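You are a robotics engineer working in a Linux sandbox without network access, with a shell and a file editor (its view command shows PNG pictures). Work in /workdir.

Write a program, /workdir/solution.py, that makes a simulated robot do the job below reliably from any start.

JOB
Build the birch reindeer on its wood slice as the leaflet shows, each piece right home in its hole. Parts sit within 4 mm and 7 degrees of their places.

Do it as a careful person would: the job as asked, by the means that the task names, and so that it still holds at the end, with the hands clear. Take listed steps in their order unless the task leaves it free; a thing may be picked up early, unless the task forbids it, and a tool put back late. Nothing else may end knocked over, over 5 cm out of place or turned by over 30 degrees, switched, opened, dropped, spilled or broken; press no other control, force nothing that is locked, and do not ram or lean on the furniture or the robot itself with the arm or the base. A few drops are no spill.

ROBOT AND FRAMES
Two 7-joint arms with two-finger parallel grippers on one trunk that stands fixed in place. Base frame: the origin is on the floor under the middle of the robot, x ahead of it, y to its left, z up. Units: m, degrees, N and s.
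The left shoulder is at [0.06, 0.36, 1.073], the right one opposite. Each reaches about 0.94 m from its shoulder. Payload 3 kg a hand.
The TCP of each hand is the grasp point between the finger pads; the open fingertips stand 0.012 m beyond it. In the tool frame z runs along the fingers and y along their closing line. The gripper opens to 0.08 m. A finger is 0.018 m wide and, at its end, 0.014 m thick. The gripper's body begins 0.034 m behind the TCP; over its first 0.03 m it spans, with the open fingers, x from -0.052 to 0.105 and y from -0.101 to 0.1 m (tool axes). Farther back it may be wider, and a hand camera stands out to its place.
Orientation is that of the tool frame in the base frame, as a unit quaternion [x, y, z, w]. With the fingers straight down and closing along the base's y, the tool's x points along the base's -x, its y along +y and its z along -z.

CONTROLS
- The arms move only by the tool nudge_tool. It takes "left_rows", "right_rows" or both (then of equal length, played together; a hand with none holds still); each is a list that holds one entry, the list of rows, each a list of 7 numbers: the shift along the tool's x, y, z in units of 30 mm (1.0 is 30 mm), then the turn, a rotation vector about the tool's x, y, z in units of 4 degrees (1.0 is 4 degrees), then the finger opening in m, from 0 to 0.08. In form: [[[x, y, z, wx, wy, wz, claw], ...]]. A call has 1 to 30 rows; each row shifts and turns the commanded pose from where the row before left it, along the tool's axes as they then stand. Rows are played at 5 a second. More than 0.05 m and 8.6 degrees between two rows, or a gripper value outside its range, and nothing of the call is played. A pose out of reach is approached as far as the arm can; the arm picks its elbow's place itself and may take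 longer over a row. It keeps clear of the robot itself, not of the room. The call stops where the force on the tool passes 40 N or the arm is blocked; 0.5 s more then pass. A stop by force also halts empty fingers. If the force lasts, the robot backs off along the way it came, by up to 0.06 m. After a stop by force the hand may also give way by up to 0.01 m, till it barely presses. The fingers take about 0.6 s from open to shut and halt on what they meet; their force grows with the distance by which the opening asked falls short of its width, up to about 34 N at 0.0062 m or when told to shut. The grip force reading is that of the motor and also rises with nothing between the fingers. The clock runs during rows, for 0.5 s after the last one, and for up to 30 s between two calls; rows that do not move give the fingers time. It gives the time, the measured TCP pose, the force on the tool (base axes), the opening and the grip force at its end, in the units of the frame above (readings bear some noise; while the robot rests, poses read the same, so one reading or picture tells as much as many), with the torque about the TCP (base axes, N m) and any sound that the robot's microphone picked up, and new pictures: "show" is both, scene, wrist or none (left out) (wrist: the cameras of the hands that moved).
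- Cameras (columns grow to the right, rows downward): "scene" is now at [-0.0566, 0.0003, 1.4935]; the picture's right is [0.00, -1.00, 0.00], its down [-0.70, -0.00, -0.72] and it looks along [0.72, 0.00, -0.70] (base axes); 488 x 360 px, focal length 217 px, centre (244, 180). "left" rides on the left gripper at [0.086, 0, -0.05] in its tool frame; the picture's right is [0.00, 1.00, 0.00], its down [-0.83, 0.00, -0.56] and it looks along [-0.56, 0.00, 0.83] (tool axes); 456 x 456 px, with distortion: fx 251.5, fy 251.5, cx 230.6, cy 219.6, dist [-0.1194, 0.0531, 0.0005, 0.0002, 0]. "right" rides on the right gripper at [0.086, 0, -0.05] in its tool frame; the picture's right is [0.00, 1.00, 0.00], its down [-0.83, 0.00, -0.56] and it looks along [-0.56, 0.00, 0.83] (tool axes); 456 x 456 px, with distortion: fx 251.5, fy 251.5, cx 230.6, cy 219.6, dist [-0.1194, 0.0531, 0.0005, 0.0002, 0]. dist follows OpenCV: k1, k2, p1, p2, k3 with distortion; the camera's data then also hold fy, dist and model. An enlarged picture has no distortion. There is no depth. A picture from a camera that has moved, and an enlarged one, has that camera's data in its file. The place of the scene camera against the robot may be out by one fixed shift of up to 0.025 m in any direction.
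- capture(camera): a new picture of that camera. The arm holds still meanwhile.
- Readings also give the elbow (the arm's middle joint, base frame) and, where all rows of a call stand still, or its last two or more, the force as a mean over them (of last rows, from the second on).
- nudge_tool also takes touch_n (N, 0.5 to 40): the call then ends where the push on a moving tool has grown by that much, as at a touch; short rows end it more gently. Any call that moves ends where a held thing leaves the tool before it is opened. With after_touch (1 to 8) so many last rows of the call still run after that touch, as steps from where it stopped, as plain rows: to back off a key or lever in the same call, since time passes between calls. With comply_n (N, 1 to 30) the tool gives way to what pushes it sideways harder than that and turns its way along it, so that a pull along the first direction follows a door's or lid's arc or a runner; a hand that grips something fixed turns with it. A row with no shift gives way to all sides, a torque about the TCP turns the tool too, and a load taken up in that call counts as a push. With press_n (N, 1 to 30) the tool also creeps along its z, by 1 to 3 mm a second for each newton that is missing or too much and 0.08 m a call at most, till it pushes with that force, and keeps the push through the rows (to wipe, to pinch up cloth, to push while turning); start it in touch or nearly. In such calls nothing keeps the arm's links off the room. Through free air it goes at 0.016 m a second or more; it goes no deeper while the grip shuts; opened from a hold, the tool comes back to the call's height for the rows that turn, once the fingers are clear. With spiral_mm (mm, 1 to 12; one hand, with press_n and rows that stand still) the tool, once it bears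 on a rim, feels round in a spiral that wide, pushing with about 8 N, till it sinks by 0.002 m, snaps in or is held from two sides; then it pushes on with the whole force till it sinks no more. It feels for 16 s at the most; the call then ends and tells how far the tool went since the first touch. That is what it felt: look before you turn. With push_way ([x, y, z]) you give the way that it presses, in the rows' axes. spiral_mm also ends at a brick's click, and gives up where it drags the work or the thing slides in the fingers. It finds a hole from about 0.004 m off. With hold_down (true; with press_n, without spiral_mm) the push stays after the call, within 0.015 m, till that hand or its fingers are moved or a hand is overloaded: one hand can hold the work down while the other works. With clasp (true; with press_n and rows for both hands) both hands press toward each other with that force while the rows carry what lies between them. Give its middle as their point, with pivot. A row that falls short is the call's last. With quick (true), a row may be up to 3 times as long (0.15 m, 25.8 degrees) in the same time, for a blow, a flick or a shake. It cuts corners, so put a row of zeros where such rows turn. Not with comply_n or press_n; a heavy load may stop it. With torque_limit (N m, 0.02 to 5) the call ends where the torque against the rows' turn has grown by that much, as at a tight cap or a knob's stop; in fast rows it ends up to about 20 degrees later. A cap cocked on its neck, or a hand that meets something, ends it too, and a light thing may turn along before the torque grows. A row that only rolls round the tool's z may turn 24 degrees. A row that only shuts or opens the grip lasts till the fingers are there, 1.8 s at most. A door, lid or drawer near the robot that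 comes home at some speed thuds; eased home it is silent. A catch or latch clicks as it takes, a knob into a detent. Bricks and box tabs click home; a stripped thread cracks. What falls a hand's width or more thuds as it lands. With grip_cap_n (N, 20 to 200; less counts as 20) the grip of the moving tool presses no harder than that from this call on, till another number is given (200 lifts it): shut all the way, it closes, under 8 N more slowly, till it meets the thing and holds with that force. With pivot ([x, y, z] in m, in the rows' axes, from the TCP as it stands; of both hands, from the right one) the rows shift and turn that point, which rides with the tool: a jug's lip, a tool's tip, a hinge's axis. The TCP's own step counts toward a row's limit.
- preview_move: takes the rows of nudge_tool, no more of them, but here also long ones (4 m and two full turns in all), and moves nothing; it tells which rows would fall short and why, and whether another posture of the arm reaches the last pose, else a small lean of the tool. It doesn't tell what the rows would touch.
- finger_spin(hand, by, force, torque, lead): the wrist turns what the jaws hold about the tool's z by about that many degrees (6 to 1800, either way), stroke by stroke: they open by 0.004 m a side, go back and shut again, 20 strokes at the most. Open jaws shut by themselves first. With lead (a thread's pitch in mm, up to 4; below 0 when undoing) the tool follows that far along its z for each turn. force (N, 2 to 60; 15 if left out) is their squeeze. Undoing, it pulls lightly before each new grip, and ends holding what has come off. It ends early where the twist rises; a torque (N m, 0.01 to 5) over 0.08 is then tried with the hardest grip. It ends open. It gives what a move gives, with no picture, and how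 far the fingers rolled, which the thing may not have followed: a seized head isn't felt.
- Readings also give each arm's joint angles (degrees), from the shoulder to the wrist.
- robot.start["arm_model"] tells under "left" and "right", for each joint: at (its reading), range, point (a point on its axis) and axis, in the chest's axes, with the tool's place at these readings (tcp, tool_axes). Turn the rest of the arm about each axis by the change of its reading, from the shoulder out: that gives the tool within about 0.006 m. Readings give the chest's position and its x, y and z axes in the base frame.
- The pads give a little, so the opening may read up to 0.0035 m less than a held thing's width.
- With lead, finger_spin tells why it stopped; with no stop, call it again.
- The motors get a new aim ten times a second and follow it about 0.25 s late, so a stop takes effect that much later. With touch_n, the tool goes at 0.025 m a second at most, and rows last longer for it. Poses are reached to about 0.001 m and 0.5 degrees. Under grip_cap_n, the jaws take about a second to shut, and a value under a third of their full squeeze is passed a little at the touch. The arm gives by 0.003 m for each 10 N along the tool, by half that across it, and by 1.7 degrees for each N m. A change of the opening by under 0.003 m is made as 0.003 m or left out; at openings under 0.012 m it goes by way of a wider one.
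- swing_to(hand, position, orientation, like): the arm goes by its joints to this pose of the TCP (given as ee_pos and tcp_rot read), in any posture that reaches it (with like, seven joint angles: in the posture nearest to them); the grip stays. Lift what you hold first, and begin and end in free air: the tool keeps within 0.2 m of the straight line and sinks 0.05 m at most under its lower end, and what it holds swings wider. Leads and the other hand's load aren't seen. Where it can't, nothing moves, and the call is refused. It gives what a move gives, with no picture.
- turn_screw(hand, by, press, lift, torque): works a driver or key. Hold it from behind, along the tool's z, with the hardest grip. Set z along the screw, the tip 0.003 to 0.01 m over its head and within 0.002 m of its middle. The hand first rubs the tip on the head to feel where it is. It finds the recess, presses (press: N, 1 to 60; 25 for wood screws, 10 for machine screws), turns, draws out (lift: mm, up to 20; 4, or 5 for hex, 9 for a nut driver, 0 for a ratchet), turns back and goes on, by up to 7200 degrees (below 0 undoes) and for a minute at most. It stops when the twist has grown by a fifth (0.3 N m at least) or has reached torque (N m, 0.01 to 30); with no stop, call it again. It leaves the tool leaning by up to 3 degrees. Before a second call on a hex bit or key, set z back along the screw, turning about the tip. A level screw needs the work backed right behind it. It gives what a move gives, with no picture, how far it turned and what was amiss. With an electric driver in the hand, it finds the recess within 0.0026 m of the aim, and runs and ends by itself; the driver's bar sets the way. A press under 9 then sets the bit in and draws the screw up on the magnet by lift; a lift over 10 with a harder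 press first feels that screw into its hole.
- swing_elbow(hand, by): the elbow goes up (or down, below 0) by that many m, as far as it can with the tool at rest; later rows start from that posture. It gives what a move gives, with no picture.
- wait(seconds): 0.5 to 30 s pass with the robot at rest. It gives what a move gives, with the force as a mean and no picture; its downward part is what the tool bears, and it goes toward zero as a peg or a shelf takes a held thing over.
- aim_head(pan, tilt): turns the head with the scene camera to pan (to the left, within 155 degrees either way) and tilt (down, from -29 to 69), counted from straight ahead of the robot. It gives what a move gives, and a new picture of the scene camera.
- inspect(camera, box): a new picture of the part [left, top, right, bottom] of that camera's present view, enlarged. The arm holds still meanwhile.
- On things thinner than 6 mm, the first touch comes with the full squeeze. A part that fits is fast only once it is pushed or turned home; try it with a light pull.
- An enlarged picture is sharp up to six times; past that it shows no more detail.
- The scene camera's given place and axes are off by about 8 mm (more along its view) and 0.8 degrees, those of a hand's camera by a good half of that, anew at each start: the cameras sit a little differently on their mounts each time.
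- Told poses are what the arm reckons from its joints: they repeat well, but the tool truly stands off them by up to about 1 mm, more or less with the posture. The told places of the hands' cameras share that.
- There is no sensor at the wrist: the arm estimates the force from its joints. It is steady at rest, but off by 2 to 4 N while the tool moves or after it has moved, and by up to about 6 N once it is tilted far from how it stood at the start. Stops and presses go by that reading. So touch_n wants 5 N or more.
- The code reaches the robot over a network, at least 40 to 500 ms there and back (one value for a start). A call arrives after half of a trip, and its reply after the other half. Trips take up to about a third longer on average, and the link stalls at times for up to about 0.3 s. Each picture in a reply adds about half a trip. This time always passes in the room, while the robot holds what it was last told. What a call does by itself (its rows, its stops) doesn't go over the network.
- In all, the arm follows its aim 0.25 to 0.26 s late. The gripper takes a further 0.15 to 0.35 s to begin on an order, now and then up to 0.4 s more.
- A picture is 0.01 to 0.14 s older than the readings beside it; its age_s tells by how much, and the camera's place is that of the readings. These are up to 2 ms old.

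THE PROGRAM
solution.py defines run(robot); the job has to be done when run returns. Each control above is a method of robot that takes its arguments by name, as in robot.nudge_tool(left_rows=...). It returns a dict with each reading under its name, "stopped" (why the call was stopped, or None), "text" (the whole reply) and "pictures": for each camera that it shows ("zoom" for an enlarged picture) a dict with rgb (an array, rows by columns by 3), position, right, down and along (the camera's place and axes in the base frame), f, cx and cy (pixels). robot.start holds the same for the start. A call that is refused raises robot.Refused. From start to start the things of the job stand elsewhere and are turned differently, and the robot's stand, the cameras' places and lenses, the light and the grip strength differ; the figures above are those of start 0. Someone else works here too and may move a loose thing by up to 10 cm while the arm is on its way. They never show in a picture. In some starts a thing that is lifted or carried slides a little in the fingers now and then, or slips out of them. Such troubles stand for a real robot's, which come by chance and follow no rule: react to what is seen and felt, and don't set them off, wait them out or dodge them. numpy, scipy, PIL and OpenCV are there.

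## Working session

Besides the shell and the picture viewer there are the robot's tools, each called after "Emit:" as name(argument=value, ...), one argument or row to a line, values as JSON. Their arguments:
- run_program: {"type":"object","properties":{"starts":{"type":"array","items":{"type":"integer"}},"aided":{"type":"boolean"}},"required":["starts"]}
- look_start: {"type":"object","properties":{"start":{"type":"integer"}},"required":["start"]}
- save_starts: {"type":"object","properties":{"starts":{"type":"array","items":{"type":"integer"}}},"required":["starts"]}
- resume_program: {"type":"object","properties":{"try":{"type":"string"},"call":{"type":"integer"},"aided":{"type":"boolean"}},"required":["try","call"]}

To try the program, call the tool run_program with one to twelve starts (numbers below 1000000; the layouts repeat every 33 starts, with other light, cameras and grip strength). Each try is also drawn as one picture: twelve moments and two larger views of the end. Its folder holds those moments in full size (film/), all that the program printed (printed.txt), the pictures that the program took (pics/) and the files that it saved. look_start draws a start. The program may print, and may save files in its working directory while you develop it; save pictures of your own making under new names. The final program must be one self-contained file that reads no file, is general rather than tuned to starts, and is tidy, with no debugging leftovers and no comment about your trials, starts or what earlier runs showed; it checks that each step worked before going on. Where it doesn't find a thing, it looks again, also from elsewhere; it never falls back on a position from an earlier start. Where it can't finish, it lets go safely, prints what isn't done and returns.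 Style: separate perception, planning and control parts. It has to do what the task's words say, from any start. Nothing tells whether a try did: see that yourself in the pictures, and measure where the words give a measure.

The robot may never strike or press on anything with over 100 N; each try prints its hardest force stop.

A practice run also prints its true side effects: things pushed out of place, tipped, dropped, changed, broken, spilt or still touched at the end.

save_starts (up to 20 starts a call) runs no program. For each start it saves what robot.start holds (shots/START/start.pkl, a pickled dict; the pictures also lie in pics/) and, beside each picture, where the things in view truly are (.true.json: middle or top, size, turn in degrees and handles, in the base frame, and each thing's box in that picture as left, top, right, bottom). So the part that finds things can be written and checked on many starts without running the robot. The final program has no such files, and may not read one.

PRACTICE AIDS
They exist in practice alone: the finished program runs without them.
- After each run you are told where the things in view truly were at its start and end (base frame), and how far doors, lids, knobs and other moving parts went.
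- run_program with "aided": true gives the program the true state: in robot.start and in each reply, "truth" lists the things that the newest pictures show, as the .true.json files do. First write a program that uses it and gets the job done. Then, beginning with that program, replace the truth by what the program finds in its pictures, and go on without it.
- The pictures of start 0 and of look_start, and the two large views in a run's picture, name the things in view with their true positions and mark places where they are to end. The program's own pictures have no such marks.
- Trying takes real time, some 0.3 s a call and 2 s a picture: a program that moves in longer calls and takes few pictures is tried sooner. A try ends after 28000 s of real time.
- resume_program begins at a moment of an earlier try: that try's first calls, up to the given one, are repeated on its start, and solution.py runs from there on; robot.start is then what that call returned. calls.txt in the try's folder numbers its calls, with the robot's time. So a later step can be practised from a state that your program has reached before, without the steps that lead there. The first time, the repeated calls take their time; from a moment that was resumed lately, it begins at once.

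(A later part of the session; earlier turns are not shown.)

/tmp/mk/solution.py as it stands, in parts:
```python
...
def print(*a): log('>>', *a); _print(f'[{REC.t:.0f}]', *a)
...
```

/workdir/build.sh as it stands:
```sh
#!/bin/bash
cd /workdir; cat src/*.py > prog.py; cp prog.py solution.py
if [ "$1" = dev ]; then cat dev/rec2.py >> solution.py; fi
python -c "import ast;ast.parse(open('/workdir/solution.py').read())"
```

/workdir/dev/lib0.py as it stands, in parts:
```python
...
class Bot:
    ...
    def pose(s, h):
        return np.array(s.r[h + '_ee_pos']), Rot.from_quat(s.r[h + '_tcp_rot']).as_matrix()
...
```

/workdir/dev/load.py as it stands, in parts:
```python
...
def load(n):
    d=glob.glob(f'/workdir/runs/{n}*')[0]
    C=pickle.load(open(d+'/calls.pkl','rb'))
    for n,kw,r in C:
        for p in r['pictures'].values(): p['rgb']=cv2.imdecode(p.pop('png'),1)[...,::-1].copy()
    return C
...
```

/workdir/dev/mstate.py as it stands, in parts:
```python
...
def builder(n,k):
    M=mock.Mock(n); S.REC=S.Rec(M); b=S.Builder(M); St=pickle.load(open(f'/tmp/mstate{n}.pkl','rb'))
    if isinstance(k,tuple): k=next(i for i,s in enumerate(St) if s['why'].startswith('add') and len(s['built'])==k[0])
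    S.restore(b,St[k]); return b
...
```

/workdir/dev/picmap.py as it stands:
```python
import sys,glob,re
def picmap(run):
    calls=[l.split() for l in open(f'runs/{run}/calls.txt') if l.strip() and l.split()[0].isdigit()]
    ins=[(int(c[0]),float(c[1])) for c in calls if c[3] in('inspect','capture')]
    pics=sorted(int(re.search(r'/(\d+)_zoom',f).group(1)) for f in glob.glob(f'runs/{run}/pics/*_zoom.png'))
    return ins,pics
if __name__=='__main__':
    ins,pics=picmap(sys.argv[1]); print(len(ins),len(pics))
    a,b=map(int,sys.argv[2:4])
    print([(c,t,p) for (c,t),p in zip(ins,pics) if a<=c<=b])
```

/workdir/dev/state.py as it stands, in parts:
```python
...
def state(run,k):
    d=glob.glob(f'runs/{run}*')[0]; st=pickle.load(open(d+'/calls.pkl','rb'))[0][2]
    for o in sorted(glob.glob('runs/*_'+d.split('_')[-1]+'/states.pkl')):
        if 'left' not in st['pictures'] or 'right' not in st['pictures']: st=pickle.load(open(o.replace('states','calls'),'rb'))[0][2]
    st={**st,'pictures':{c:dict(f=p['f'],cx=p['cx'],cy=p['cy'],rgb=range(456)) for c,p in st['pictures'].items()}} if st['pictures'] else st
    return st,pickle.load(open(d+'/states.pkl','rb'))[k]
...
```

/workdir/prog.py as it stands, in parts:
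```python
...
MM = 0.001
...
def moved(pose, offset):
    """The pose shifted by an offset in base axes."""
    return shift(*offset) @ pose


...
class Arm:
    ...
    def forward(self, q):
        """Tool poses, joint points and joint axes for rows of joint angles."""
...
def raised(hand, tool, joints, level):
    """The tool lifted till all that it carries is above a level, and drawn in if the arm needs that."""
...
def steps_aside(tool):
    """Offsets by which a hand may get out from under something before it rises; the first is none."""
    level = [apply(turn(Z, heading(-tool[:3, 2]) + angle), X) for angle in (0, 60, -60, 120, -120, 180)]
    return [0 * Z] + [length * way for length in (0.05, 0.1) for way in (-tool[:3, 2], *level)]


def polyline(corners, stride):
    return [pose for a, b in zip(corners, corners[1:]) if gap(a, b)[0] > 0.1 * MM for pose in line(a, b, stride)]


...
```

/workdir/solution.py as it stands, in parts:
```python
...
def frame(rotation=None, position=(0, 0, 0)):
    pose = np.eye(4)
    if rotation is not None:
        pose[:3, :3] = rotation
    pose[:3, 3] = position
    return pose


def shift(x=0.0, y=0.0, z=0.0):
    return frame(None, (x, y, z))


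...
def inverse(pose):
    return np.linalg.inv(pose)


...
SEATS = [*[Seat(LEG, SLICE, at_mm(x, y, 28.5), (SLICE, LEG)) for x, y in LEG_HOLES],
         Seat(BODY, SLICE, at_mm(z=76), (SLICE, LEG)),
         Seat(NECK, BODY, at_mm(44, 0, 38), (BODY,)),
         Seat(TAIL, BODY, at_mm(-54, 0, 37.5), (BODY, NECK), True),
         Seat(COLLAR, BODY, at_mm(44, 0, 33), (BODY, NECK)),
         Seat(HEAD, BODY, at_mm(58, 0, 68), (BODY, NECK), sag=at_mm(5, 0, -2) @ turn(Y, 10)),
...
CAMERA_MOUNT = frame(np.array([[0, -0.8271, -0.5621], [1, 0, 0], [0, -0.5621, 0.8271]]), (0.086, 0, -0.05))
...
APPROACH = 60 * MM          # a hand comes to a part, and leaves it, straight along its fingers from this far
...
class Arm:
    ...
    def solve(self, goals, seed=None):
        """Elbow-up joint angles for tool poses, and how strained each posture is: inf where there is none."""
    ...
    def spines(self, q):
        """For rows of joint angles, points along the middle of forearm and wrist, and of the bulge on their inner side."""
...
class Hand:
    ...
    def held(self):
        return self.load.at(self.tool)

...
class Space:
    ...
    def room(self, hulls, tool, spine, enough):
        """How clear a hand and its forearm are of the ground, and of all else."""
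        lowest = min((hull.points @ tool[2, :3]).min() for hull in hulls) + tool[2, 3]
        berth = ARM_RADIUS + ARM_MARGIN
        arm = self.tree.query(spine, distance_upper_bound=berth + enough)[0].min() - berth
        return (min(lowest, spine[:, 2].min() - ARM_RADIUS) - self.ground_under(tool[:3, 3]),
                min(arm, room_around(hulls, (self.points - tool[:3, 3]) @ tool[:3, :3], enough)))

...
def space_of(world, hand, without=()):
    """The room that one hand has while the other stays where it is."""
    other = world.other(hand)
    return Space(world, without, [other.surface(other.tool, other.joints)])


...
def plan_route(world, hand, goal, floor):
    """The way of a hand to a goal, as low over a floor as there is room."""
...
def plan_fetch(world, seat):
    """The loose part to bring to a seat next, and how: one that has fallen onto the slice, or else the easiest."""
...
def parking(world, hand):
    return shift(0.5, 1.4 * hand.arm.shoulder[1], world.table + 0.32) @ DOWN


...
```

Emit:
run_program(
  starts=[242,243,244,245,246,247,248,249,250,251],
)

```text
start 242: the program ran to its end; ended at 1117 s after 687 calls; force stops 0; side effects: none; picture: runs/050_start242/film.png
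truly, at the start (base frame, m): small birch slice middle [0.749, -0.045, 0.752], turned -93.0 degrees; thin birch leg middle [0.628, 0.224, 0.788], turned -88.0 degrees; thin birch leg middle [0.688, 0.226, 0.788], turned -88.0 degrees; thin birch leg middle [0.63, 0.17, 0.788], turned -88.0 degrees; thin birch leg middle [0.69, 0.171, 0.788], turned -88.0 degrees; reindeer body middle [0.593, -0.308, 0.761], turned -85.0 degrees; thick birch neck middle [0.632, -0.024, 0.77], turned -117.0 degrees; red collar ring middle [0.628, 0.06, 0.747], turned 176.0 degrees; reindeer head middle [0.602, -0.129, 0.757], turned -91.0 degrees; brown antler middle [0.754, -0.323, 0.781], turned -14.0 degrees; brown antler middle [0.765, -0.279, 0.781], turned -14.0 degrees; red nose middle [0.679, -0.187, 0.758], turned 72.0 degrees; white pompom tail middle [0.772, 0.141, 0.76], turned 95.0 degrees; boxwood pick middle [0.618, 0.36, 0.773], turned -90.0 degrees; leg block middle [0.66, 0.17, 0.75], turned -88.0 degrees; boxwood pick middle [0.696, 0.36, 0.773], turned -90.0 degrees
truly, at the end (base frame, m): small birch slice middle [0.748, -0.045, 0.752], turned -93.0 degrees; thin birch leg middle [0.735, -0.086, 0.792], turned 57.0 degrees; thin birch leg middle [0.739, -0.002, 0.792], turned -46.0 degrees; thin birch leg middle [0.757, -0.088, 0.792], turned -123.0 degrees; thin birch leg middle [0.761, -0.004, 0.792], turned 102.0 degrees; reindeer body middle [0.748, -0.045, 0.844], turned 87.0 degrees; thick birch neck middle [0.746, -0.09, 0.878], turned -77.0 degrees; red collar ring middle [0.746, -0.09, 0.873], turned 123.0 degrees; reindeer head middle [0.745, -0.108, 0.909], turned 88.0 degrees; brown antler middle [0.771, -0.103, 0.947], turned -2.0 degrees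; brown antler middle [0.719, -0.101, 0.947], turned 177.0 degrees; red nose middle [0.744, -0.144, 0.899], turned 22.0 degrees; white pompom tail middle [0.751, 0.009, 0.868], turned 92.0 degrees; brass candle cup middle [0.597, 0.505, 0.756], turned -90.0 degrees; brass candle cup middle [0.597, 0.435, 0.756], turned -90.0 degrees; brass candle cup middle [0.597, 0.575, 0.756], turned -90.0 degrees
The leg is in.
The leg is in.
The leg is in.
The leg is in.
The body is in.
The neck is in.
The tail is in.
The collar is in.
The head is in.
Setback: the left hand fell short of its goal.
The antler is in.
The antler is in.
The nose is in.
The reindeer is built, and every piece was seen in its place.

start 243: the program ran to its end; ended at 1076 s after 633 calls; force stops 0; side effects: none; picture: runs/050_start243/film.png
truly, at the start (base frame, m): small birch slice middle [0.753, 0.04, 0.752], turned 172.0 degrees; thin birch leg middle [0.681, 0.359, 0.788], turned -70.0 degrees; thin birch leg middle [0.737, 0.38, 0.788], turned -70.0 degrees; thin birch leg middle [0.7, 0.308, 0.788], turned -70.0 degrees; thin birch leg middle [0.756, 0.329, 0.788], turned -70.0 degrees; reindeer body middle [0.633, -0.193, 0.761], turned -90.0 degrees; thick birch neck middle [0.63, 0.137, 0.77], turned -100.0 degrees; red collar ring middle [0.598, 0.359, 0.747], turned -119.0 degrees; reindeer head middle [0.611, 0.022, 0.757], turned 89.0 degrees; brown antler middle [0.753, -0.261, 0.781], turned 3.0 degrees; brown antler middle [0.751, -0.216, 0.781], turned 3.0 degrees; red nose middle [0.79, -0.112, 0.758], turned 127.0 degrees; white pompom tail middle [0.849, -0.184, 0.76], turned -138.0 degrees; antler block middle [0.732, -0.19, 0.75], turned 3.0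 degrees; leg block middle [0.728, 0.318, 0.75], turned -70.0 degrees; boxwood pick middle [0.668, 0.46, 0.773], turned -90.0 degrees
truly, at the end (base frame, m): small birch slice middle [0.753, 0.04, 0.752], turned 172.0 degrees; thin birch leg middle [0.793, 0.024, 0.792], turned -125.0 degrees; thin birch leg middle [0.796, 0.045, 0.792], turned 160.0 degrees; thin birch leg middle [0.714, 0.057, 0.792], turned -107.0 degrees; thin birch leg middle [0.71, 0.036, 0.792], turned -92.0 degrees; reindeer body middle [0.753, 0.041, 0.844], turned -8.0 degrees; thick birch neck middle [0.708, 0.047, 0.878], turned -113.0 degrees; red collar ring middle [0.709, 0.048, 0.873], turned -105.0 degrees; reindeer head middle [0.691, 0.05, 0.909], turned -8.0 degrees; brown antler middle [0.7, 0.075, 0.947], turned 82.0 degrees; brown antler middle [0.693, 0.024, 0.947], turned -98.0 degrees; red nose middle [0.655, 0.055, 0.899], turned -138.0 degrees; white pompom tail middle [0.807, 0.033, 0.868], turned -177.0 degrees; boxwood pick middle [0.668, 0.46, 0.773], turned -90.0 degrees; brass candle cup middle [0.647, 0.535, 0.756], turned -90.0 degrees; brass candle cup middle [0.647, 0.605, 0.756], turned -90.0 degrees
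The leg is in.
The leg is in.
The leg is in.
The leg is in.
The body is in.
The neck is in.
The tail is in.
The collar is in.
The head is in.
The antler is in.
The antler is in.
The nose is in.
The reindeer is built, and every piece was seen in its place.

start 244: the program ran to its end; ended at 1124 s after 699 calls; force stops 0; side effects: none; picture: runs/050_start244/film.png
truly, at the start (base frame, m): small birch slice middle [0.789, 0.087, 0.752], turned -82.0 degrees; thin birch leg middle [0.74, 0.424, 0.788], turned -75.0 degrees; thin birch leg middle [0.798, 0.439, 0.788], turned -75.0 degrees; thin birch leg middle [0.755, 0.37, 0.788], turned -75.0 degrees; thin birch leg middle [0.813, 0.386, 0.788], turned -75.0 degrees; reindeer body middle [0.62, -0.162, 0.761], turned -85.0 degrees; thick birch neck middle [0.662, 0.356, 0.77], turned 41.0 degrees; red collar ring middle [0.787, 0.23, 0.747], turned -159.0 degrees; reindeer head middle [0.643, 0.051, 0.757], turned 116.0 degrees; brown antler middle [0.754, -0.185, 0.781], turned -12.0 degrees; brown antler middle [0.763, -0.141, 0.781], turned -12.0 degrees; red nose middle [0.661, 0.135, 0.758], turned 106.0 degrees; white pompom tail middle [0.827, -0.211, 0.76], turned -108.0 degrees; boxwood pick middle [0.668, 0.51, 0.773], turned -90.0 degrees; antler block middle [0.752, -0.111, 0.75], turned -12.0 degrees; boxwood pick middle [0.746, 0.51, 0.773], turned -90.0 degrees
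truly, at the end (base frame, m): small birch slice middle [0.788, 0.087, 0.752], turned -82.0 degrees; thin birch leg middle [0.794, 0.13, 0.792], turned -142.0 degrees; thin birch leg middle [0.772, 0.127, 0.792], turned -157.0 degrees; thin birch leg middle [0.783, 0.044, 0.792], turned -115.0 degrees; thin birch leg middle [0.805, 0.046, 0.792], turned -127.0 degrees; reindeer body middle [0.788, 0.087, 0.844], turned 98.0 degrees; thick birch neck middle [0.794, 0.042, 0.878], turned 173.0 degrees; red collar ring middle [0.795, 0.042, 0.873], turned -135.0 degrees; reindeer head middle [0.797, 0.024, 0.909], turned 98.0 degrees; brown antler middle [0.771, 0.026, 0.947], turned -172.0 degrees; brown antler middle [0.822, 0.034, 0.947], turned 8.0 degrees; red nose middle [0.802, -0.013, 0.899], turned -13.0 degrees; white pompom tail middle [0.781, 0.14, 0.868], turned -174.0 degrees; boxwood pick middle [0.668, 0.51, 0.773], turned -90.0 degrees; brass candle cup middle [0.647, 0.585, 0.756], turned -90.0 degrees; boxwood pick middle [0.746, 0.51, 0.773], turned -90.0 degrees
The leg is in.
The leg is in.
The leg is in.
The leg is in.
The body is in.
The neck is in.
The tail is in.
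The collar is in.
The head is in.
The antler is in.
The antler is in.
The nose is in.
The reindeer is built, and every piece was seen in its place.

start 245: the program ran to its end; ended at 1268 s after 783 calls; force stops 0; side effects: none; picture: runs/050_start245/film.png
truly, at the start (base frame, m): small birch slice middle [0.734, 0.005, 0.752], turned 77.0 degrees; thin birch leg middle [0.6, 0.317, 0.788], turned -97.0 degrees; thin birch leg middle [0.659, 0.31, 0.788], turned -97.0 degrees; thin birch leg middle [0.593, 0.263, 0.788], turned -97.0 degrees; thin birch leg middle [0.653, 0.255, 0.788], turned -97.0 degrees; reindeer body middle [0.604, -0.222, 0.761], turned -89.0 degrees; thick birch neck middle [0.666, 0.146, 0.77], turned 109.0 degrees; red collar ring middle [0.8, 0.189, 0.747], turned -79.0 degrees; reindeer head middle [0.605, 0.02, 0.757], turned -88.0 degrees; brown antler middle [0.701, -0.29, 0.781], turned -2.0 degrees; brown antler middle [0.702, -0.245, 0.781], turned -2.0 degrees; red nose middle [0.829, -0.205, 0.758], turned -94.0 degrees; white pompom tail middle [0.604, -0.062, 0.76], turned -167.0 degrees; leg block middle [0.623, 0.259, 0.75], turned -97.0 degrees; antler block middle [0.686, -0.217, 0.75], turned -2.0 degrees; boxwood pick middle [0.618, 0.41, 0.773], turned -90.0 degrees
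truly, at the end (base frame, m): small birch slice middle [0.8, -0.043, 0.752], turned 60.0 degrees; thin birch leg middle [0.83, -0.012, 0.792], turned 30.0 degrees; thin birch leg middle [0.811, -0.001, 0.792], turned 116.0 degrees; thin birch leg middle [0.788, -0.085, 0.792], turned -122.0 degrees; thin birch leg middle [0.769, -0.074, 0.792], turned 85.0 degrees; reindeer body middle [0.8, -0.043, 0.844], turned 60.0 degrees; thick birch neck middle [0.777, -0.083, 0.878], turned 75.0 degrees; red collar ring middle [0.778, -0.083, 0.873], turned -54.0 degrees; reindeer head middle [0.768, -0.098, 0.909], turned 60.0 degrees; brown antler middle [0.749, -0.08, 0.947], turned 150.0 degrees; brown antler middle [0.794, -0.105, 0.947], turned -30.0 degrees; red nose middle [0.749, -0.13, 0.899], turned -71.0 degrees; white pompom tail middle [0.827, 0.003, 0.868], turned -32.0 degrees; boxwood pick middle [0.618, 0.41, 0.773], turned -90.0 degrees; brass candle cup middle [0.597, 0.485, 0.756], turned -90.0 degrees; brass candle cup middle [0.597, 0.555, 0.756], turned -90.0 degrees
Setback: the right camera shows the slice too seldom.
The leg is in.
The leg is in.
The leg is in.
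The leg is in.
The body is in.
The neck is in.
The tail is in.
Setback: the collar is no longer in the left hand.
The collar is in.
The head is in.
The antler is in.
The antler is in.
The nose is in.
The reindeer is built, and every piece was seen in its place.

start 246: the program ran to its end; ended at 1303 s after 809 calls; force stops 0; side effects: none; picture: runs/050_start246/film.png
truly, at the start (base frame, m): small birch slice middle [0.763, 0.094, 0.752], turned -14.0 degrees; thin birch leg middle [0.581, 0.435, 0.788], turned -94.0 degrees; thin birch leg middle [0.641, 0.431, 0.788], turned -94.0 degrees; thin birch leg middle [0.577, 0.38, 0.788], turned -94.0 degrees; thin birch leg middle [0.637, 0.376, 0.788], turned -94.0 degrees; reindeer body middle [0.608, -0.132, 0.761], turned -85.0 degrees; thick birch neck middle [0.845, 0.237, 0.77], turned -32.0 degrees; red collar ring middle [0.58, 0.264, 0.747], turned 162.0 degrees; reindeer head middle [0.591, 0.129, 0.757], turned -75.0 degrees; brown antler middle [0.704, -0.181, 0.781], turned -13.0 degrees; brown antler middle [0.714, -0.138, 0.781], turned -13.0 degrees; red nose middle [0.808, -0.089, 0.758], turned 138.0 degrees; white pompom tail middle [0.546, -0.203, 0.76], turned 41.0 degrees; leg block middle [0.607, 0.378, 0.75], turned -94.0 degrees; boxwood pick middle [0.618, 0.51, 0.773], turned -90.0 degrees; antler block middle [0.703, -0.107, 0.75], turned -13.0 degrees
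truly, at the end (base frame, m): small birch slice middle [0.763, 0.094, 0.752], turned -14.0 degrees; thin birch leg middle [0.725, 0.115, 0.792], turned -170.0 degrees; thin birch leg middle [0.801, 0.073, 0.792], turned -149.0 degrees; thin birch leg middle [0.806, 0.095, 0.792], turned -73.0 degrees; thin birch leg middle [0.719, 0.094, 0.792], turned -120.0 degrees; reindeer body middle [0.763, 0.094, 0.844], turned -14.0 degrees; thick birch neck middle [0.719, 0.105, 0.878], turned -47.0 degrees; red collar ring middle [0.72, 0.104, 0.873], turned -83.0 degrees; reindeer head middle [0.704, 0.109, 0.91], turned -15.0 degrees; brown antler middle [0.719, 0.131, 0.948], turned 75.0 degrees; brown antler middle [0.706, 0.081, 0.947], turned -104.0 degrees; red nose middle [0.668, 0.118, 0.903], turned -111.0 degrees; white pompom tail middle [0.815, 0.081, 0.868], turned 73.0 degrees; boxwood pick middle [0.618, 0.51, 0.773], turned -90.0 degrees; brass candle cup middle [0.597, 0.585, 0.756], turned -90.0 degrees; boxwood pick middle [0.696, 0.51, 0.773], turned -90.0 degrees
The leg is in.
Setback: the leg is no longer in the left hand.
The leg is in.
The leg is in.
The leg is in.
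The body is in.
The neck is in.
The tail is in.
The collar is in.
The head is in.
The antler is in.
The antler is in.
The nose is in.
The reindeer is built, and every piece was seen in its place.

start 247: the program ran to its end; ended at 1105 s after 671 calls; force stops 0; side effects: rd antler0 is still touched; picture: runs/050_start247/film.png
truly, at the start (base frame, m): small birch slice middle [0.806, 0.137, 0.752], turned 83.0 degrees; thin birch leg middle [0.638, 0.469, 0.788], turned -88.0 degrees; thin birch leg middle [0.698, 0.47, 0.788], turned -88.0 degrees; thin birch leg middle [0.64, 0.414, 0.788], turned -88.0 degrees; thin birch leg middle [0.7, 0.415, 0.788], turned -88.0 degrees; reindeer body middle [0.852, -0.081, 0.761], turned 104.0 degrees; thick birch neck middle [0.691, 0.07, 0.77], turned 123.0 degrees; red collar ring middle [0.643, 0.029, 0.747], turned -68.0 degrees; reindeer head middle [0.822, 0.303, 0.757], turned 61.0 degrees; brown antler middle [0.772, -0.126, 0.781], turned 7.0 degrees; brown antler middle [0.767, -0.081, 0.781], turned 7.0 degrees; red nose middle [0.704, 0.257, 0.758], turned 130.0 degrees; white pompom tail middle [0.676, 0.134, 0.76], turned 164.0 degrees; leg block middle [0.67, 0.415, 0.75], turned -88.0 degrees; boxwood pick middle [0.668, 0.56, 0.773], turned -90.0 degrees; boxwood pick middle [0.746, 0.56, 0.773], turned -90.0 degrees
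truly, at the end (base frame, m): small birch slice middle [0.806, 0.137, 0.752], turned 84.0 degrees; thin birch leg middle [0.79, 0.096, 0.792], turned 23.0 degrees; thin birch leg middle [0.799, 0.18, 0.792], turned 173.0 degrees; thin birch leg middle [0.821, 0.177, 0.792], turned 101.0 degrees; thin birch leg middle [0.812, 0.094, 0.792], turned 99.0 degrees; reindeer body middle [0.806, 0.137, 0.844], turned 84.0 degrees; thick birch neck middle [0.801, 0.093, 0.878], turned 114.0 degrees; red collar ring middle [0.8, 0.093, 0.873], turned 91.0 degrees; reindeer head middle [0.8, 0.077, 0.91], turned 84.0 degrees; brown antler middle [0.658, 0.183, 0.937], turned 180.0 degrees; brown antler middle [0.826, 0.084, 0.947], turned -6.0 degrees; red nose middle [0.704, 0.257, 0.758], turned 130.0 degrees; white pompom tail middle [0.812, 0.191, 0.868], turned 172.0 degrees; leg block middle [0.67, 0.415, 0.75], turned -88.0 degrees; antler block middle [0.746, -0.057, 0.75], turned 7.0 degrees; reindeer leaflet middle [1.022, 0.078, 0.873], turned -92.0 degrees
Setback: the leg is no longer in the left hand.
The leg is in.
The leg is in.
The leg is in.
The leg is in.
The body is in.
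The neck is in.
The tail is in.
The collar is in.
The head is in.
The antler is in.
Setback: there is no free way for the right hand.
Setback: the slice and what stands on it are not to be seen where they were.
Setback: the slice and what stands on it are not to be seen where they were.
Setback: there is no place to put the antler down.
Setback: there is no place to put the antler down.
Setback: there is no place to put the antler down.
Setback: there is no place to put the antler down.
Setback: there is no place to put the antler down.
Setback: there is no place to put the antler down.
Setback: there is no place to put the antler down.
Setback: there is no place to put the antler down.
Setback: there is no place to put the antler down.
Not done: clearing the right hand, as there is no free way for the right hand.
Not done: clearing the left hand, as there is no place to put the antler down.
Not done: antler, nose

start 248: the program ran to its end; ended at 997 s after 687 calls; force stops 0; side effects: none; picture: runs/050_start248/film.png
truly, at the start (base frame, m): small birch slice middle [0.769, 0.052, 0.752], turned 159.0 degrees; thin birch leg middle [0.627, 0.31, 0.788], turned -88.0 degrees; thin birch leg middle [0.687, 0.313, 0.788], turned -88.0 degrees; thin birch leg middle [0.629, 0.255, 0.788], turned -88.0 degrees; thin birch leg middle [0.689, 0.258, 0.788], turned -88.0 degrees; reindeer body middle [0.589, -0.225, 0.761], turned -83.0 degrees; thick birch neck middle [0.769, 0.314, 0.77], turned 99.0 degrees; red collar ring middle [0.56, 0.26, 0.747], turned 174.0 degrees; reindeer head middle [0.616, 0.049, 0.757], turned -62.0 degrees; brown antler middle [0.749, -0.233, 0.781], turned 8.0 degrees; brown antler middle [0.742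, -0.188, 0.781], turned 8.0 degrees; red nose middle [0.814, -0.168, 0.758], turned -60.0 degrees; white pompom tail middle [0.686, -0.315, 0.76], turned -104.0 degrees; boxwood pick middle [0.618, 0.41, 0.773], turned -90.0 degrees; leg block middle [0.659, 0.257, 0.75], turned -88.0 degrees; boxwood pick middle [0.696, 0.41, 0.773], turned -90.0 degrees
truly, at the end (base frame, m): small birch slice middle [0.769, 0.052, 0.752], turned 159.0 degrees; thin birch leg middle [0.726, 0.056, 0.792], turned -110.0 degrees; thin birch leg middle [0.812, 0.048, 0.792], turned 145.0 degrees; thin birch leg middle [0.805, 0.027, 0.792], turned 55.0 degrees; thin birch leg middle [0.734, 0.077, 0.792], turned -107.0 degrees; reindeer body middle [0.769, 0.052, 0.844], turned -20.0 degrees; thick birch neck middle [0.727, 0.068, 0.878], turned -37.0 degrees; red collar ring middle [0.728, 0.068, 0.873], turned 138.0 degrees; reindeer head middle [0.71, 0.073, 0.909], turned -19.0 degrees; brown antler middle [0.725, 0.095, 0.947], turned 71.0 degrees; brown antler middle [0.708, 0.047, 0.947], turned -109.0 degrees; red nose middle [0.676, 0.085, 0.899], turned 33.0 degrees; white pompom tail middle [0.82, 0.034, 0.868], turned 161.0 degrees; boxwood pick middle [0.618, 0.41, 0.773], turned -90.0 degrees; brass candle cup middle [0.597, 0.485, 0.756], turned -90.0 degrees; brass candle cup middle [0.597, 0.555, 0.756], turned -90.0 degrees
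The leg is in.
The leg is in.
The leg is in.
The leg is in.
The body is in.
The neck is in.
The tail is in.
The collar is in.
The head is in.
The antler is in.
The antler is in.
The nose is in.
The reindeer is built, and every piece was seen in its place.

start 249: the program ran to its end; ended at 1034 s after 622 calls; force stops 0; side effects: none; picture: runs/050_start249/film.png
truly, at the start (base frame, m): small birch slice middle [0.733, -0.065, 0.752], turned -84.0 degrees; thin birch leg middle [0.587, 0.263, 0.788], turned -74.0 degrees; thin birch leg middle [0.645, 0.28, 0.788], turned -74.0 degrees; thin birch leg middle [0.602, 0.211, 0.788], turned -74.0 degrees; thin birch leg middle [0.66, 0.227, 0.788], turned -74.0 degrees; reindeer body middle [0.618, -0.273, 0.761], turned -93.0 degrees; thick birch neck middle [0.784, 0.218, 0.77], turned 63.0 degrees; red collar ring middle [0.656, 0.084, 0.747], turned 28.0 degrees; reindeer head middle [0.592, -0.074, 0.757], turned -89.0 degrees; brown antler middle [0.725, -0.343, 0.781], turned 2.0 degrees; brown antler middle [0.724, -0.298, 0.781], turned 2.0 degrees; red nose middle [0.594, -0.155, 0.758], turned -168.0 degrees; white pompom tail middle [0.799, -0.357, 0.76], turned -54.0 degrees; leg block middle [0.631, 0.219, 0.75], turned -74.0 degrees; boxwood pick middle [0.618, 0.36, 0.773], turned -90.0 degrees; boxwood pick middle [0.696, 0.36, 0.773], turned -90.0 degrees
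truly, at the end (base frame, m): small birch slice middle [0.733, -0.065, 0.752], turned -84.0 degrees; thin birch leg middle [0.739, -0.022, 0.792], turned 82.0 degrees; thin birch leg middle [0.749, -0.105, 0.792], turned 157.0 degrees; thin birch leg middle [0.718, -0.025, 0.792], turned -68.0 degrees; thin birch leg middle [0.727, -0.108, 0.792], turned 97.0 degrees; reindeer body middle [0.733, -0.065, 0.844], turned -84.0 degrees; thick birch neck middle [0.728, -0.02, 0.878], turned 81.0 degrees; red collar ring middle [0.728, -0.02, 0.873], turned 34.0 degrees; reindeer head middle [0.726, -0.002, 0.909], turned -84.0 degrees; brown antler middle [0.752, -0.005, 0.947], turned 6.0 degrees; brown antler middle [0.701, -0.011, 0.947], turned -174.0 degrees; red nose middle [0.722, 0.034, 0.899], turned -173.0 degrees; white pompom tail middle [0.739, -0.118, 0.868], turned -18.0 degrees; brass candle cup middle [0.597, 0.505, 0.756], turned -90.0 degrees; brass candle cup middle [0.597, 0.435, 0.756], turned -90.0 degrees; brass candle cup middle [0.597, 0.575, 0.756], turned -90.0 degrees
The leg is in.
The leg is in.
The leg is in.
The leg is in.
The body is in.
The neck is in.
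The tail is in.
The collar is in.
The head is in.
The antler is in.
The antler is in.
The nose is in.
The reindeer is built, and every piece was seen in its place.

start 250: the program ran to its end; ended at 977 s after 613 calls; force stops 0; side effects: none; picture: runs/050_start250/film.png
truly, at the start (base frame, m): small birch slice middle [0.728, 0.078, 0.752], turned -89.0 degrees; thin birch leg middle [0.591, 0.329, 0.788], turned -68.0 degrees; thin birch leg middle [0.647, 0.352, 0.788], turned -68.0 degrees; thin birch leg middle [0.612, 0.278, 0.788], turned -68.0 degrees; thin birch leg middle [0.667, 0.301, 0.788], turned -68.0 degrees; reindeer body middle [0.582, -0.139, 0.761], turned -89.0 degrees; thick birch neck middle [0.751, 0.26, 0.77], turned -137.0 degrees; red collar ring middle [0.797, 0.247, 0.747], turned -81.0 degrees; reindeer head middle [0.587, 0.119, 0.757], turned -111.0 degrees; brown antler middle [0.684, -0.185, 0.781], turned -23.0 degrees; brown antler middle [0.702, -0.144, 0.781], turned -23.0 degrees; red nose middle [0.594, 0.03, 0.758], turned -122.0 degrees; white pompom tail middle [0.743, 0.19, 0.76], turned -78.0 degrees; antler block middle [0.696, -0.112, 0.75], turned -23.0 degrees; boxwood pick middle [0.618, 0.51, 0.773], turned -90.0 degrees; leg block middle [0.639, 0.289, 0.75], turned -68.0 degrees
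truly, at the end (base frame, m): small birch slice middle [0.728, 0.078, 0.752], turned -89.0 degrees; thin birch leg middle [0.738, 0.12, 0.792], turned -36.0 degrees; thin birch leg middle [0.716, 0.12, 0.792], turned -96.0 degrees; thin birch leg middle [0.739, 0.036, 0.792], turned -26.0 degrees; thin birch leg middle [0.717, 0.036, 0.792], turned -96.0 degrees; reindeer body middle [0.727, 0.078, 0.844], turned -90.0 degrees; thick birch neck middle [0.727, 0.123, 0.878], turned -135.0 degrees; red collar ring middle [0.726, 0.122, 0.873], turned -141.0 degrees; reindeer head middle [0.725, 0.14, 0.909], turned -90.0 degrees; brown antler middle [0.749, 0.135, 0.948], turned 1.0 degrees; brown antler middle [0.698, 0.134, 0.946], turned -179.0 degrees; red nose middle [0.725, 0.178, 0.899], turned 25.0 degrees; white pompom tail middle [0.728, 0.024, 0.868], turned -17.0 degrees; boxwood pick middle [0.618, 0.51, 0.773], turned -90.0 degrees; brass candle cup middle [0.597, 0.585, 0.756], turned -90.0 degrees; boxwood pick middle [0.696, 0.51, 0.773], turned -90.0 degrees
The leg is in.
The leg is in.
The leg is in.
The leg is in.
The body is in.
The neck is in.
The tail is in.
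The collar is in.
The head is in.
The antler is in.
The antler is in.
The nose is in.
The reindeer is built, and every piece was seen in its place.

start 251: the program ran to its end; ended at 1302 s after 822 calls; force stops 0; side effects: none; picture: runs/050_start251/film.png
truly, at the start (base frame, m): small birch slice middle [0.682, 0.023, 0.752], turned -94.0 degrees; thin birch leg middle [0.76, 0.395, 0.788], turned -106.0 degrees; thin birch leg middle [0.817, 0.378, 0.788], turned -106.0 degrees; thin birch leg middle [0.744, 0.342, 0.788], turned -106.0 degrees; thin birch leg middle [0.802, 0.325, 0.788], turned -106.0 degrees; reindeer body middle [0.599, -0.196, 0.761], turned -75.0 degrees; thick birch neck middle [0.706, 0.203, 0.77], turned -16.0 degrees; red collar ring middle [0.738, 0.154, 0.747], turned 172.0 degrees; reindeer head middle [0.655, 0.171, 0.757], turned 83.0 degrees; brown antler middle [0.736, -0.239, 0.781], turned -8.0 degrees; brown antler middle [0.742, -0.195, 0.781], turned -8.0 degrees; red nose middle [0.823, -0.155, 0.758], turned 19.0 degrees; white pompom tail middle [0.807, 0.073, 0.76], turned 9.0 degrees; antler block middle [0.729, -0.165, 0.75], turned -8.0 degrees; boxwood pick middle [0.618, 0.46, 0.773], turned -90.0 degrees; boxwood pick middle [0.696, 0.46, 0.773], turned -90.0 degrees
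truly, at the end (base frame, m): small birch slice middle [0.682, 0.023, 0.752], turned -93.0 degrees; thin birch leg middle [0.696, 0.065, 0.792], turned -80.0 degrees; thin birch leg middle [0.674, 0.066, 0.792], turned 176.0 degrees; thin birch leg middle [0.691, -0.02, 0.792], turned -138.0 degrees; thin birch leg middle [0.669, -0.018, 0.792], turned -95.0 degrees; reindeer body middle [0.683, 0.023, 0.844], turned 87.0 degrees; thick birch neck middle [0.68, -0.022, 0.878], turned 41.0 degrees; red collar ring middle [0.68, -0.022, 0.873], turned -87.0 degrees; reindeer head middle [0.679, -0.04, 0.909], turned 86.0 degrees; brown antler middle [0.705, -0.036, 0.947], turned -4.0 degrees; brown antler middle [0.654, -0.032, 0.947], turned 176.0 degrees; red nose middle [0.677, -0.077, 0.899], turned 37.0 degrees; white pompom tail middle [0.686, 0.077, 0.868], turned 126.0 degrees; boxwood pick middle [0.618, 0.46, 0.773], turned -90.0 degrees; brass candle cup middle [0.597, 0.535, 0.756], turned -90.0 degrees; brass candle cup middle [0.597, 0.605, 0.756], turned -90.0 degrees
The leg is in.
The leg is in.
The leg is in.
The leg is in.
The body is in.
Setback: the neck is no longer in the left hand.
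The neck is in.
Setback: no way was found to bring the tail to its place.
The tail is in.
Setback: the collar is no longer in the left hand.
The collar is in.
The head is in.
The antler is in.
The antler is in.
The nose is in.
The reindeer is built, and every piece was seen in its place.
```

```bash
cd /workdir && tail -42 runs/050_start247/calls.txt | tr '\n' ';'; python dev/picmap.py 050_start247 625 700
```

```text
618 1027.5 s swing_to;619 1029.0 s nudge_tool;620 1029.8 s nudge_tool;621 1030.9 s nudge_tool;622 1033.3 s swing_to;623 1035.8 s swing_to;624 1037.9 s nudge_tool;625 1038.0 s inspect;626 1039.5 s swing_to;627 1041.0 s nudge_tool;628 1041.2 s inspect;629 1043.0 s nudge_tool;630 1045.8 s nudge_tool;631 1046.9 s nudge_tool;632 1047.8 s nudge_tool;633 1048.9 s nudge_tool;634 1050.6 s nudge_tool;635 1054.0 s nudge_tool;636 1057.1 s swing_to;637 1059.7 s swing_to;638 1062.0 s nudge_tool;639 1064.6 s nudge_tool;640 1066.6 s swing_to;641 1068.5 s swing_to;642 1070.2 s swing_to;643 1071.7 s swing_to;644 1073.5 s nudge_tool;645 1075.0 s swing_to;646 1079.0 s swing_to;647 1080.5 s nudge_tool;648 1080.7 s inspect;649 1080.9 s inspect;650 1085.5 s nudge_tool;651 1089.1 s nudge_tool;652 1090.8 s swing_to;653 1092.1 s nudge_tool;654 1093.9 s swing_to;655 1095.6 s swing_to;656 1097.1 s nudge_tool;657 1098.8 s nudge_tool;658 1103.3 s swing_to;659 1104.8 s nudge_tool;116 116
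[(625, 1038.0, 680), (628, 1041.2, 683), (648, 1080.7, 715), (649, 1080.9, 716)]
```

View /workdir/runs/050_start247/film.png

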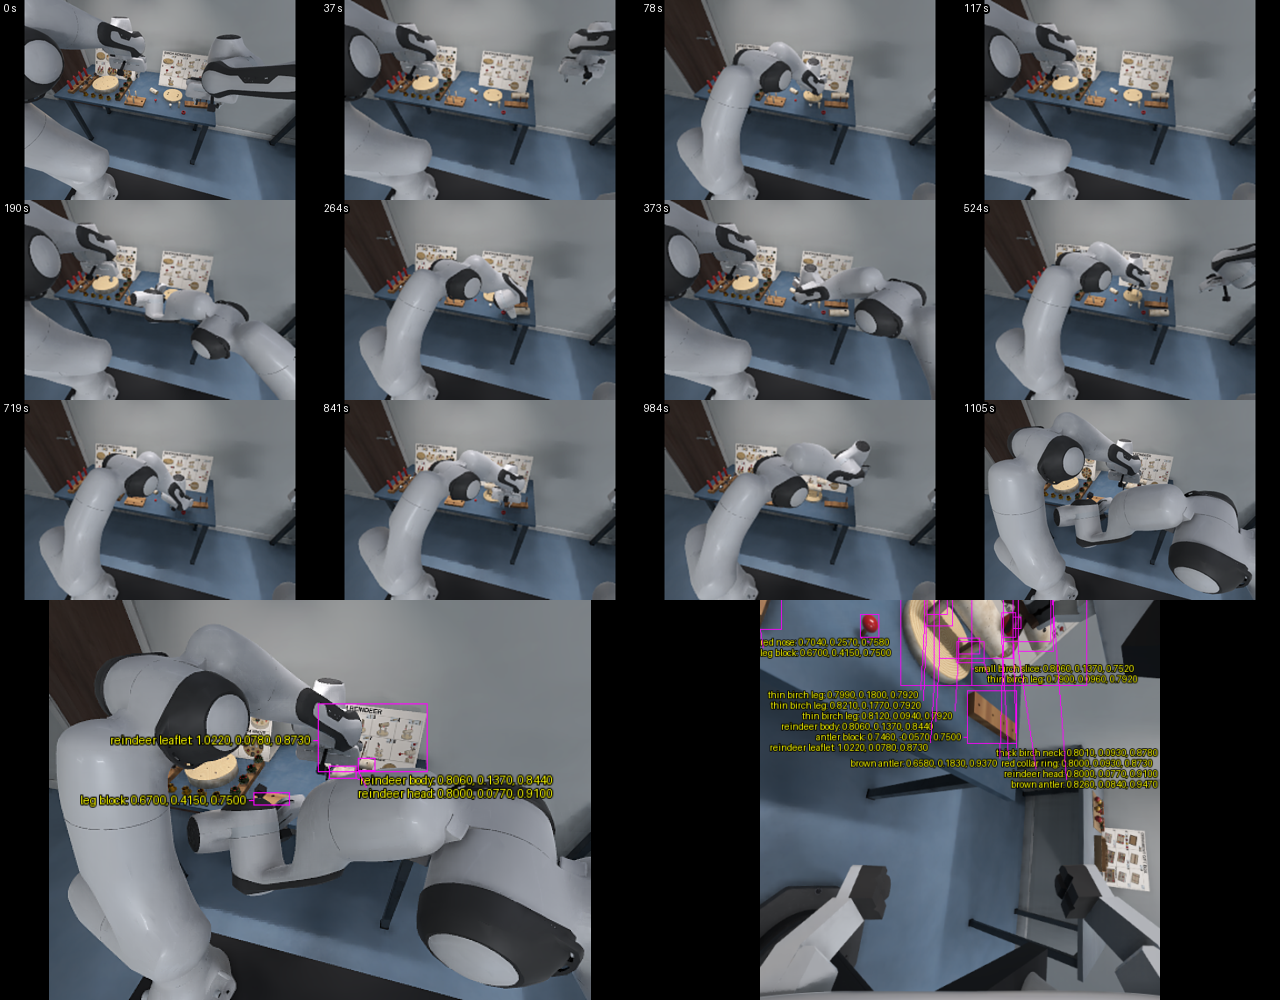

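```bash
cd /workdir && export OMP_NUM_THREADS=1 && ./build.sh dev && cat > dev/stuck.py <<'E'
import sys,json; sys.path.insert(0,'/workdir/dev'); sys.path.insert(0,'/workdir'); import state
from solution import *
from builtins import print
def tool(n):
    j=json.load(open(f'/workdir/runs/050_start247/pics/{n}_zoom.json')); R=Rotation.from_matrix(np.array([j['right'],j['down'],j['along']]).T).as_matrix()
    return frame(R,j['position'])@inverse(CAMERA_MOUNT)
def setup():
    b=state.builder('047_start214',29); g=plan_fetch(b.world,SEATS[10])[1].passes[0]
    b=state.builder('047_start214',30); w=b.world
    for h,n in((w.right,715),(w.left,716)):
        h.tool=tool(n); h.joints=h.arm.solve([h.tool])[0][0]
    return b,w,g
if __name__=='__main__':
    b,w,g=setup()
    for h in w.hands: print(h.name,h.tool[:3,3]*1e3,h.tool[:3,2],np.degrees(h.joints),h.arm.spines(h.joints[None])[0][[0,6]]*1e3)
    h=w.right
    def T(goal,tag):
        try: r=plan_route(w,h,goal,0.11); print(tag,'ok',len(r.up),[p[:3,3].round(2) for p,_ in r.across],r.up[-1][:3,3] if r.up else None)
        except NoRoute as e: print(tag,e)
    T(parking(w,h),'park'); pre=w.left.held.pose@g.pose@shift(z=-APPROACH); print(pre[:3,3],pre[:3,2]); T(pre,'pre')
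    print('room now',space_of(w,h).room(h.hulls,h.tool,h.arm.spines(h.joints[None])[0],0.1))
    wit=h.tool; h.tool=parking(w,h); h.joints=h.arm.solve([h.tool])[0][0]; T(wit,'park->witness'); T(pre,'park->pre')
E
python dev/stuck.py
```

```text
left [570.7  200.76 961.22] [-0.75 -0.43 -0.5 ] [  4.57  35.56   0.35  89.18  31.   107.34  29.4 ] [[ 671.16  308.6  1131.25]
 [ 309.92  339.57 1282.22]]
right [420.89 230.13 956.23] [ 0.75 -0.43 -0.5 ] [  76.04   41.75   -5.02   83.13  -55.79   80.71 -115.27] [[ 251.19  244.58 1103.12]
 [ 132.61  -98.06 1254.13]]
park there is no free way for the right hand
[0.53 0.17 0.99] [ 0.44  0.25 -0.86]
pre there is no free way for the right hand
room now (np.float64(0.14941100429733545), np.float64(0.07689448217767565))
park->witness there is no free way for the right hand
park->pre ok 0 [array([ 0.61, -0.33,  1.05]), array([ 0.64, -0.09,  1.02]), array([0.53, 0.17, 0.99])] None
```

```bash
cd /workdir && export OMP_NUM_THREADS=1 && cat > /tmp/a.py <<'E'
import sys; sys.path.insert(0,'/workdir/dev'); from stuck import *
b,w,g=setup(); h=w.right; arm=h.arm; sp=space_of(w,h); goal=parking(w,h); gq=arm.solve([goal])[0][0]
def R(poses,q): return np.array([min(sp.room(h.hulls,p,s,0.05)) for p,s in zip(poses,arm.spines(q))])*1e3
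for off in steps_aside(h.tool)[:15]:
    out=[]
    for lev in w.table+np.arange(0.11,0.42,0.04):
        foot=moved(h.tool,off); top,qa=raised(h,foot,h.joints,lev); tb,qb=raised(h,goal,gq,lev)
        P=polyline([h.tool,foot,top],15*MM)+[top]; q,_=arm.solve(P,h.joints); qq=np.linspace(qa,qb,43)
        out.append(f'{R(P,q).min():.0f}/{R(arm.forward(qq)[0],qq).min():.0f}')
    print((off*1e3).round(),' '.join(out))
E
python /tmp/a.py
```

```text
[0. 0. 0.] 50/-10 50/-10 48/1 15/-3 -4/-18 -33/-34 -57/-59 -66/-66
[-38.  22.  25.] 50/2 50/2 50/-2 28/-3 -3/-20 -24/-35 -61/-61 -68/-64
[-43.  25.   0.] 50/-5 50/-5 50/-4 32/-3 -1/-18 -24/-35 -62/-62 -68/-65
[-43. -25.   0.] 50/18 50/18 50/33 34/28 7/4 -13/-15 -30/-30 -45/-45
[-0. 50.  0.] 50/-28 50/-28 35/-22 5/-27 -19/-37 -45/-64 -67/-69 -68/-72
[  0. -50.   0.] 50/16 50/16 50/29 32/31 8/8 -12/-12 -20/-20 -26/-26
[43. 25.  0.] 50/-28 50/-28 29/-22 -1/-27 -25/-32 -53/-63 -68/-68 -69/-68
[ 43. -25.   0.] 47/-10 47/-10 36/-7 -0/-2 -18/-18 -30/-30 -54/-54 -61/-61
[-75.  43.  50.] 50/-9 50/-9 50/-9 45/-5 11/-23 -19/-40 -47/-66 -61/-64
[-87.  50.   0.] 50/-2 50/-2 50/-6 50/-7 17/-22 -13/-41 -39/-66 -43/-66
[-87. -50.   0.] 50/50 50/50 50/50 50/50 30/30 8/8 -9/-9 -20/-20
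[ -0. 100.   0.] 50/-55 50/-55 39/-35 12/-37 -7/-35 -41/-60 -67/-72 -71/-67
[   0. -100.    0.] 50/48 50/48 50/50 50/50 42/42 15/15 4/9 3/7
[87. 50.  0.] 33/-69 33/-68 13/-57 -18/-40 -42/-65 -64/-67 -69/-69 -73/-67
[ 87. -50.   0.] 23/-10 23/-11 23/-14 5/-4 -12/-13 -25/-25 -35/-35 -36/-31
```

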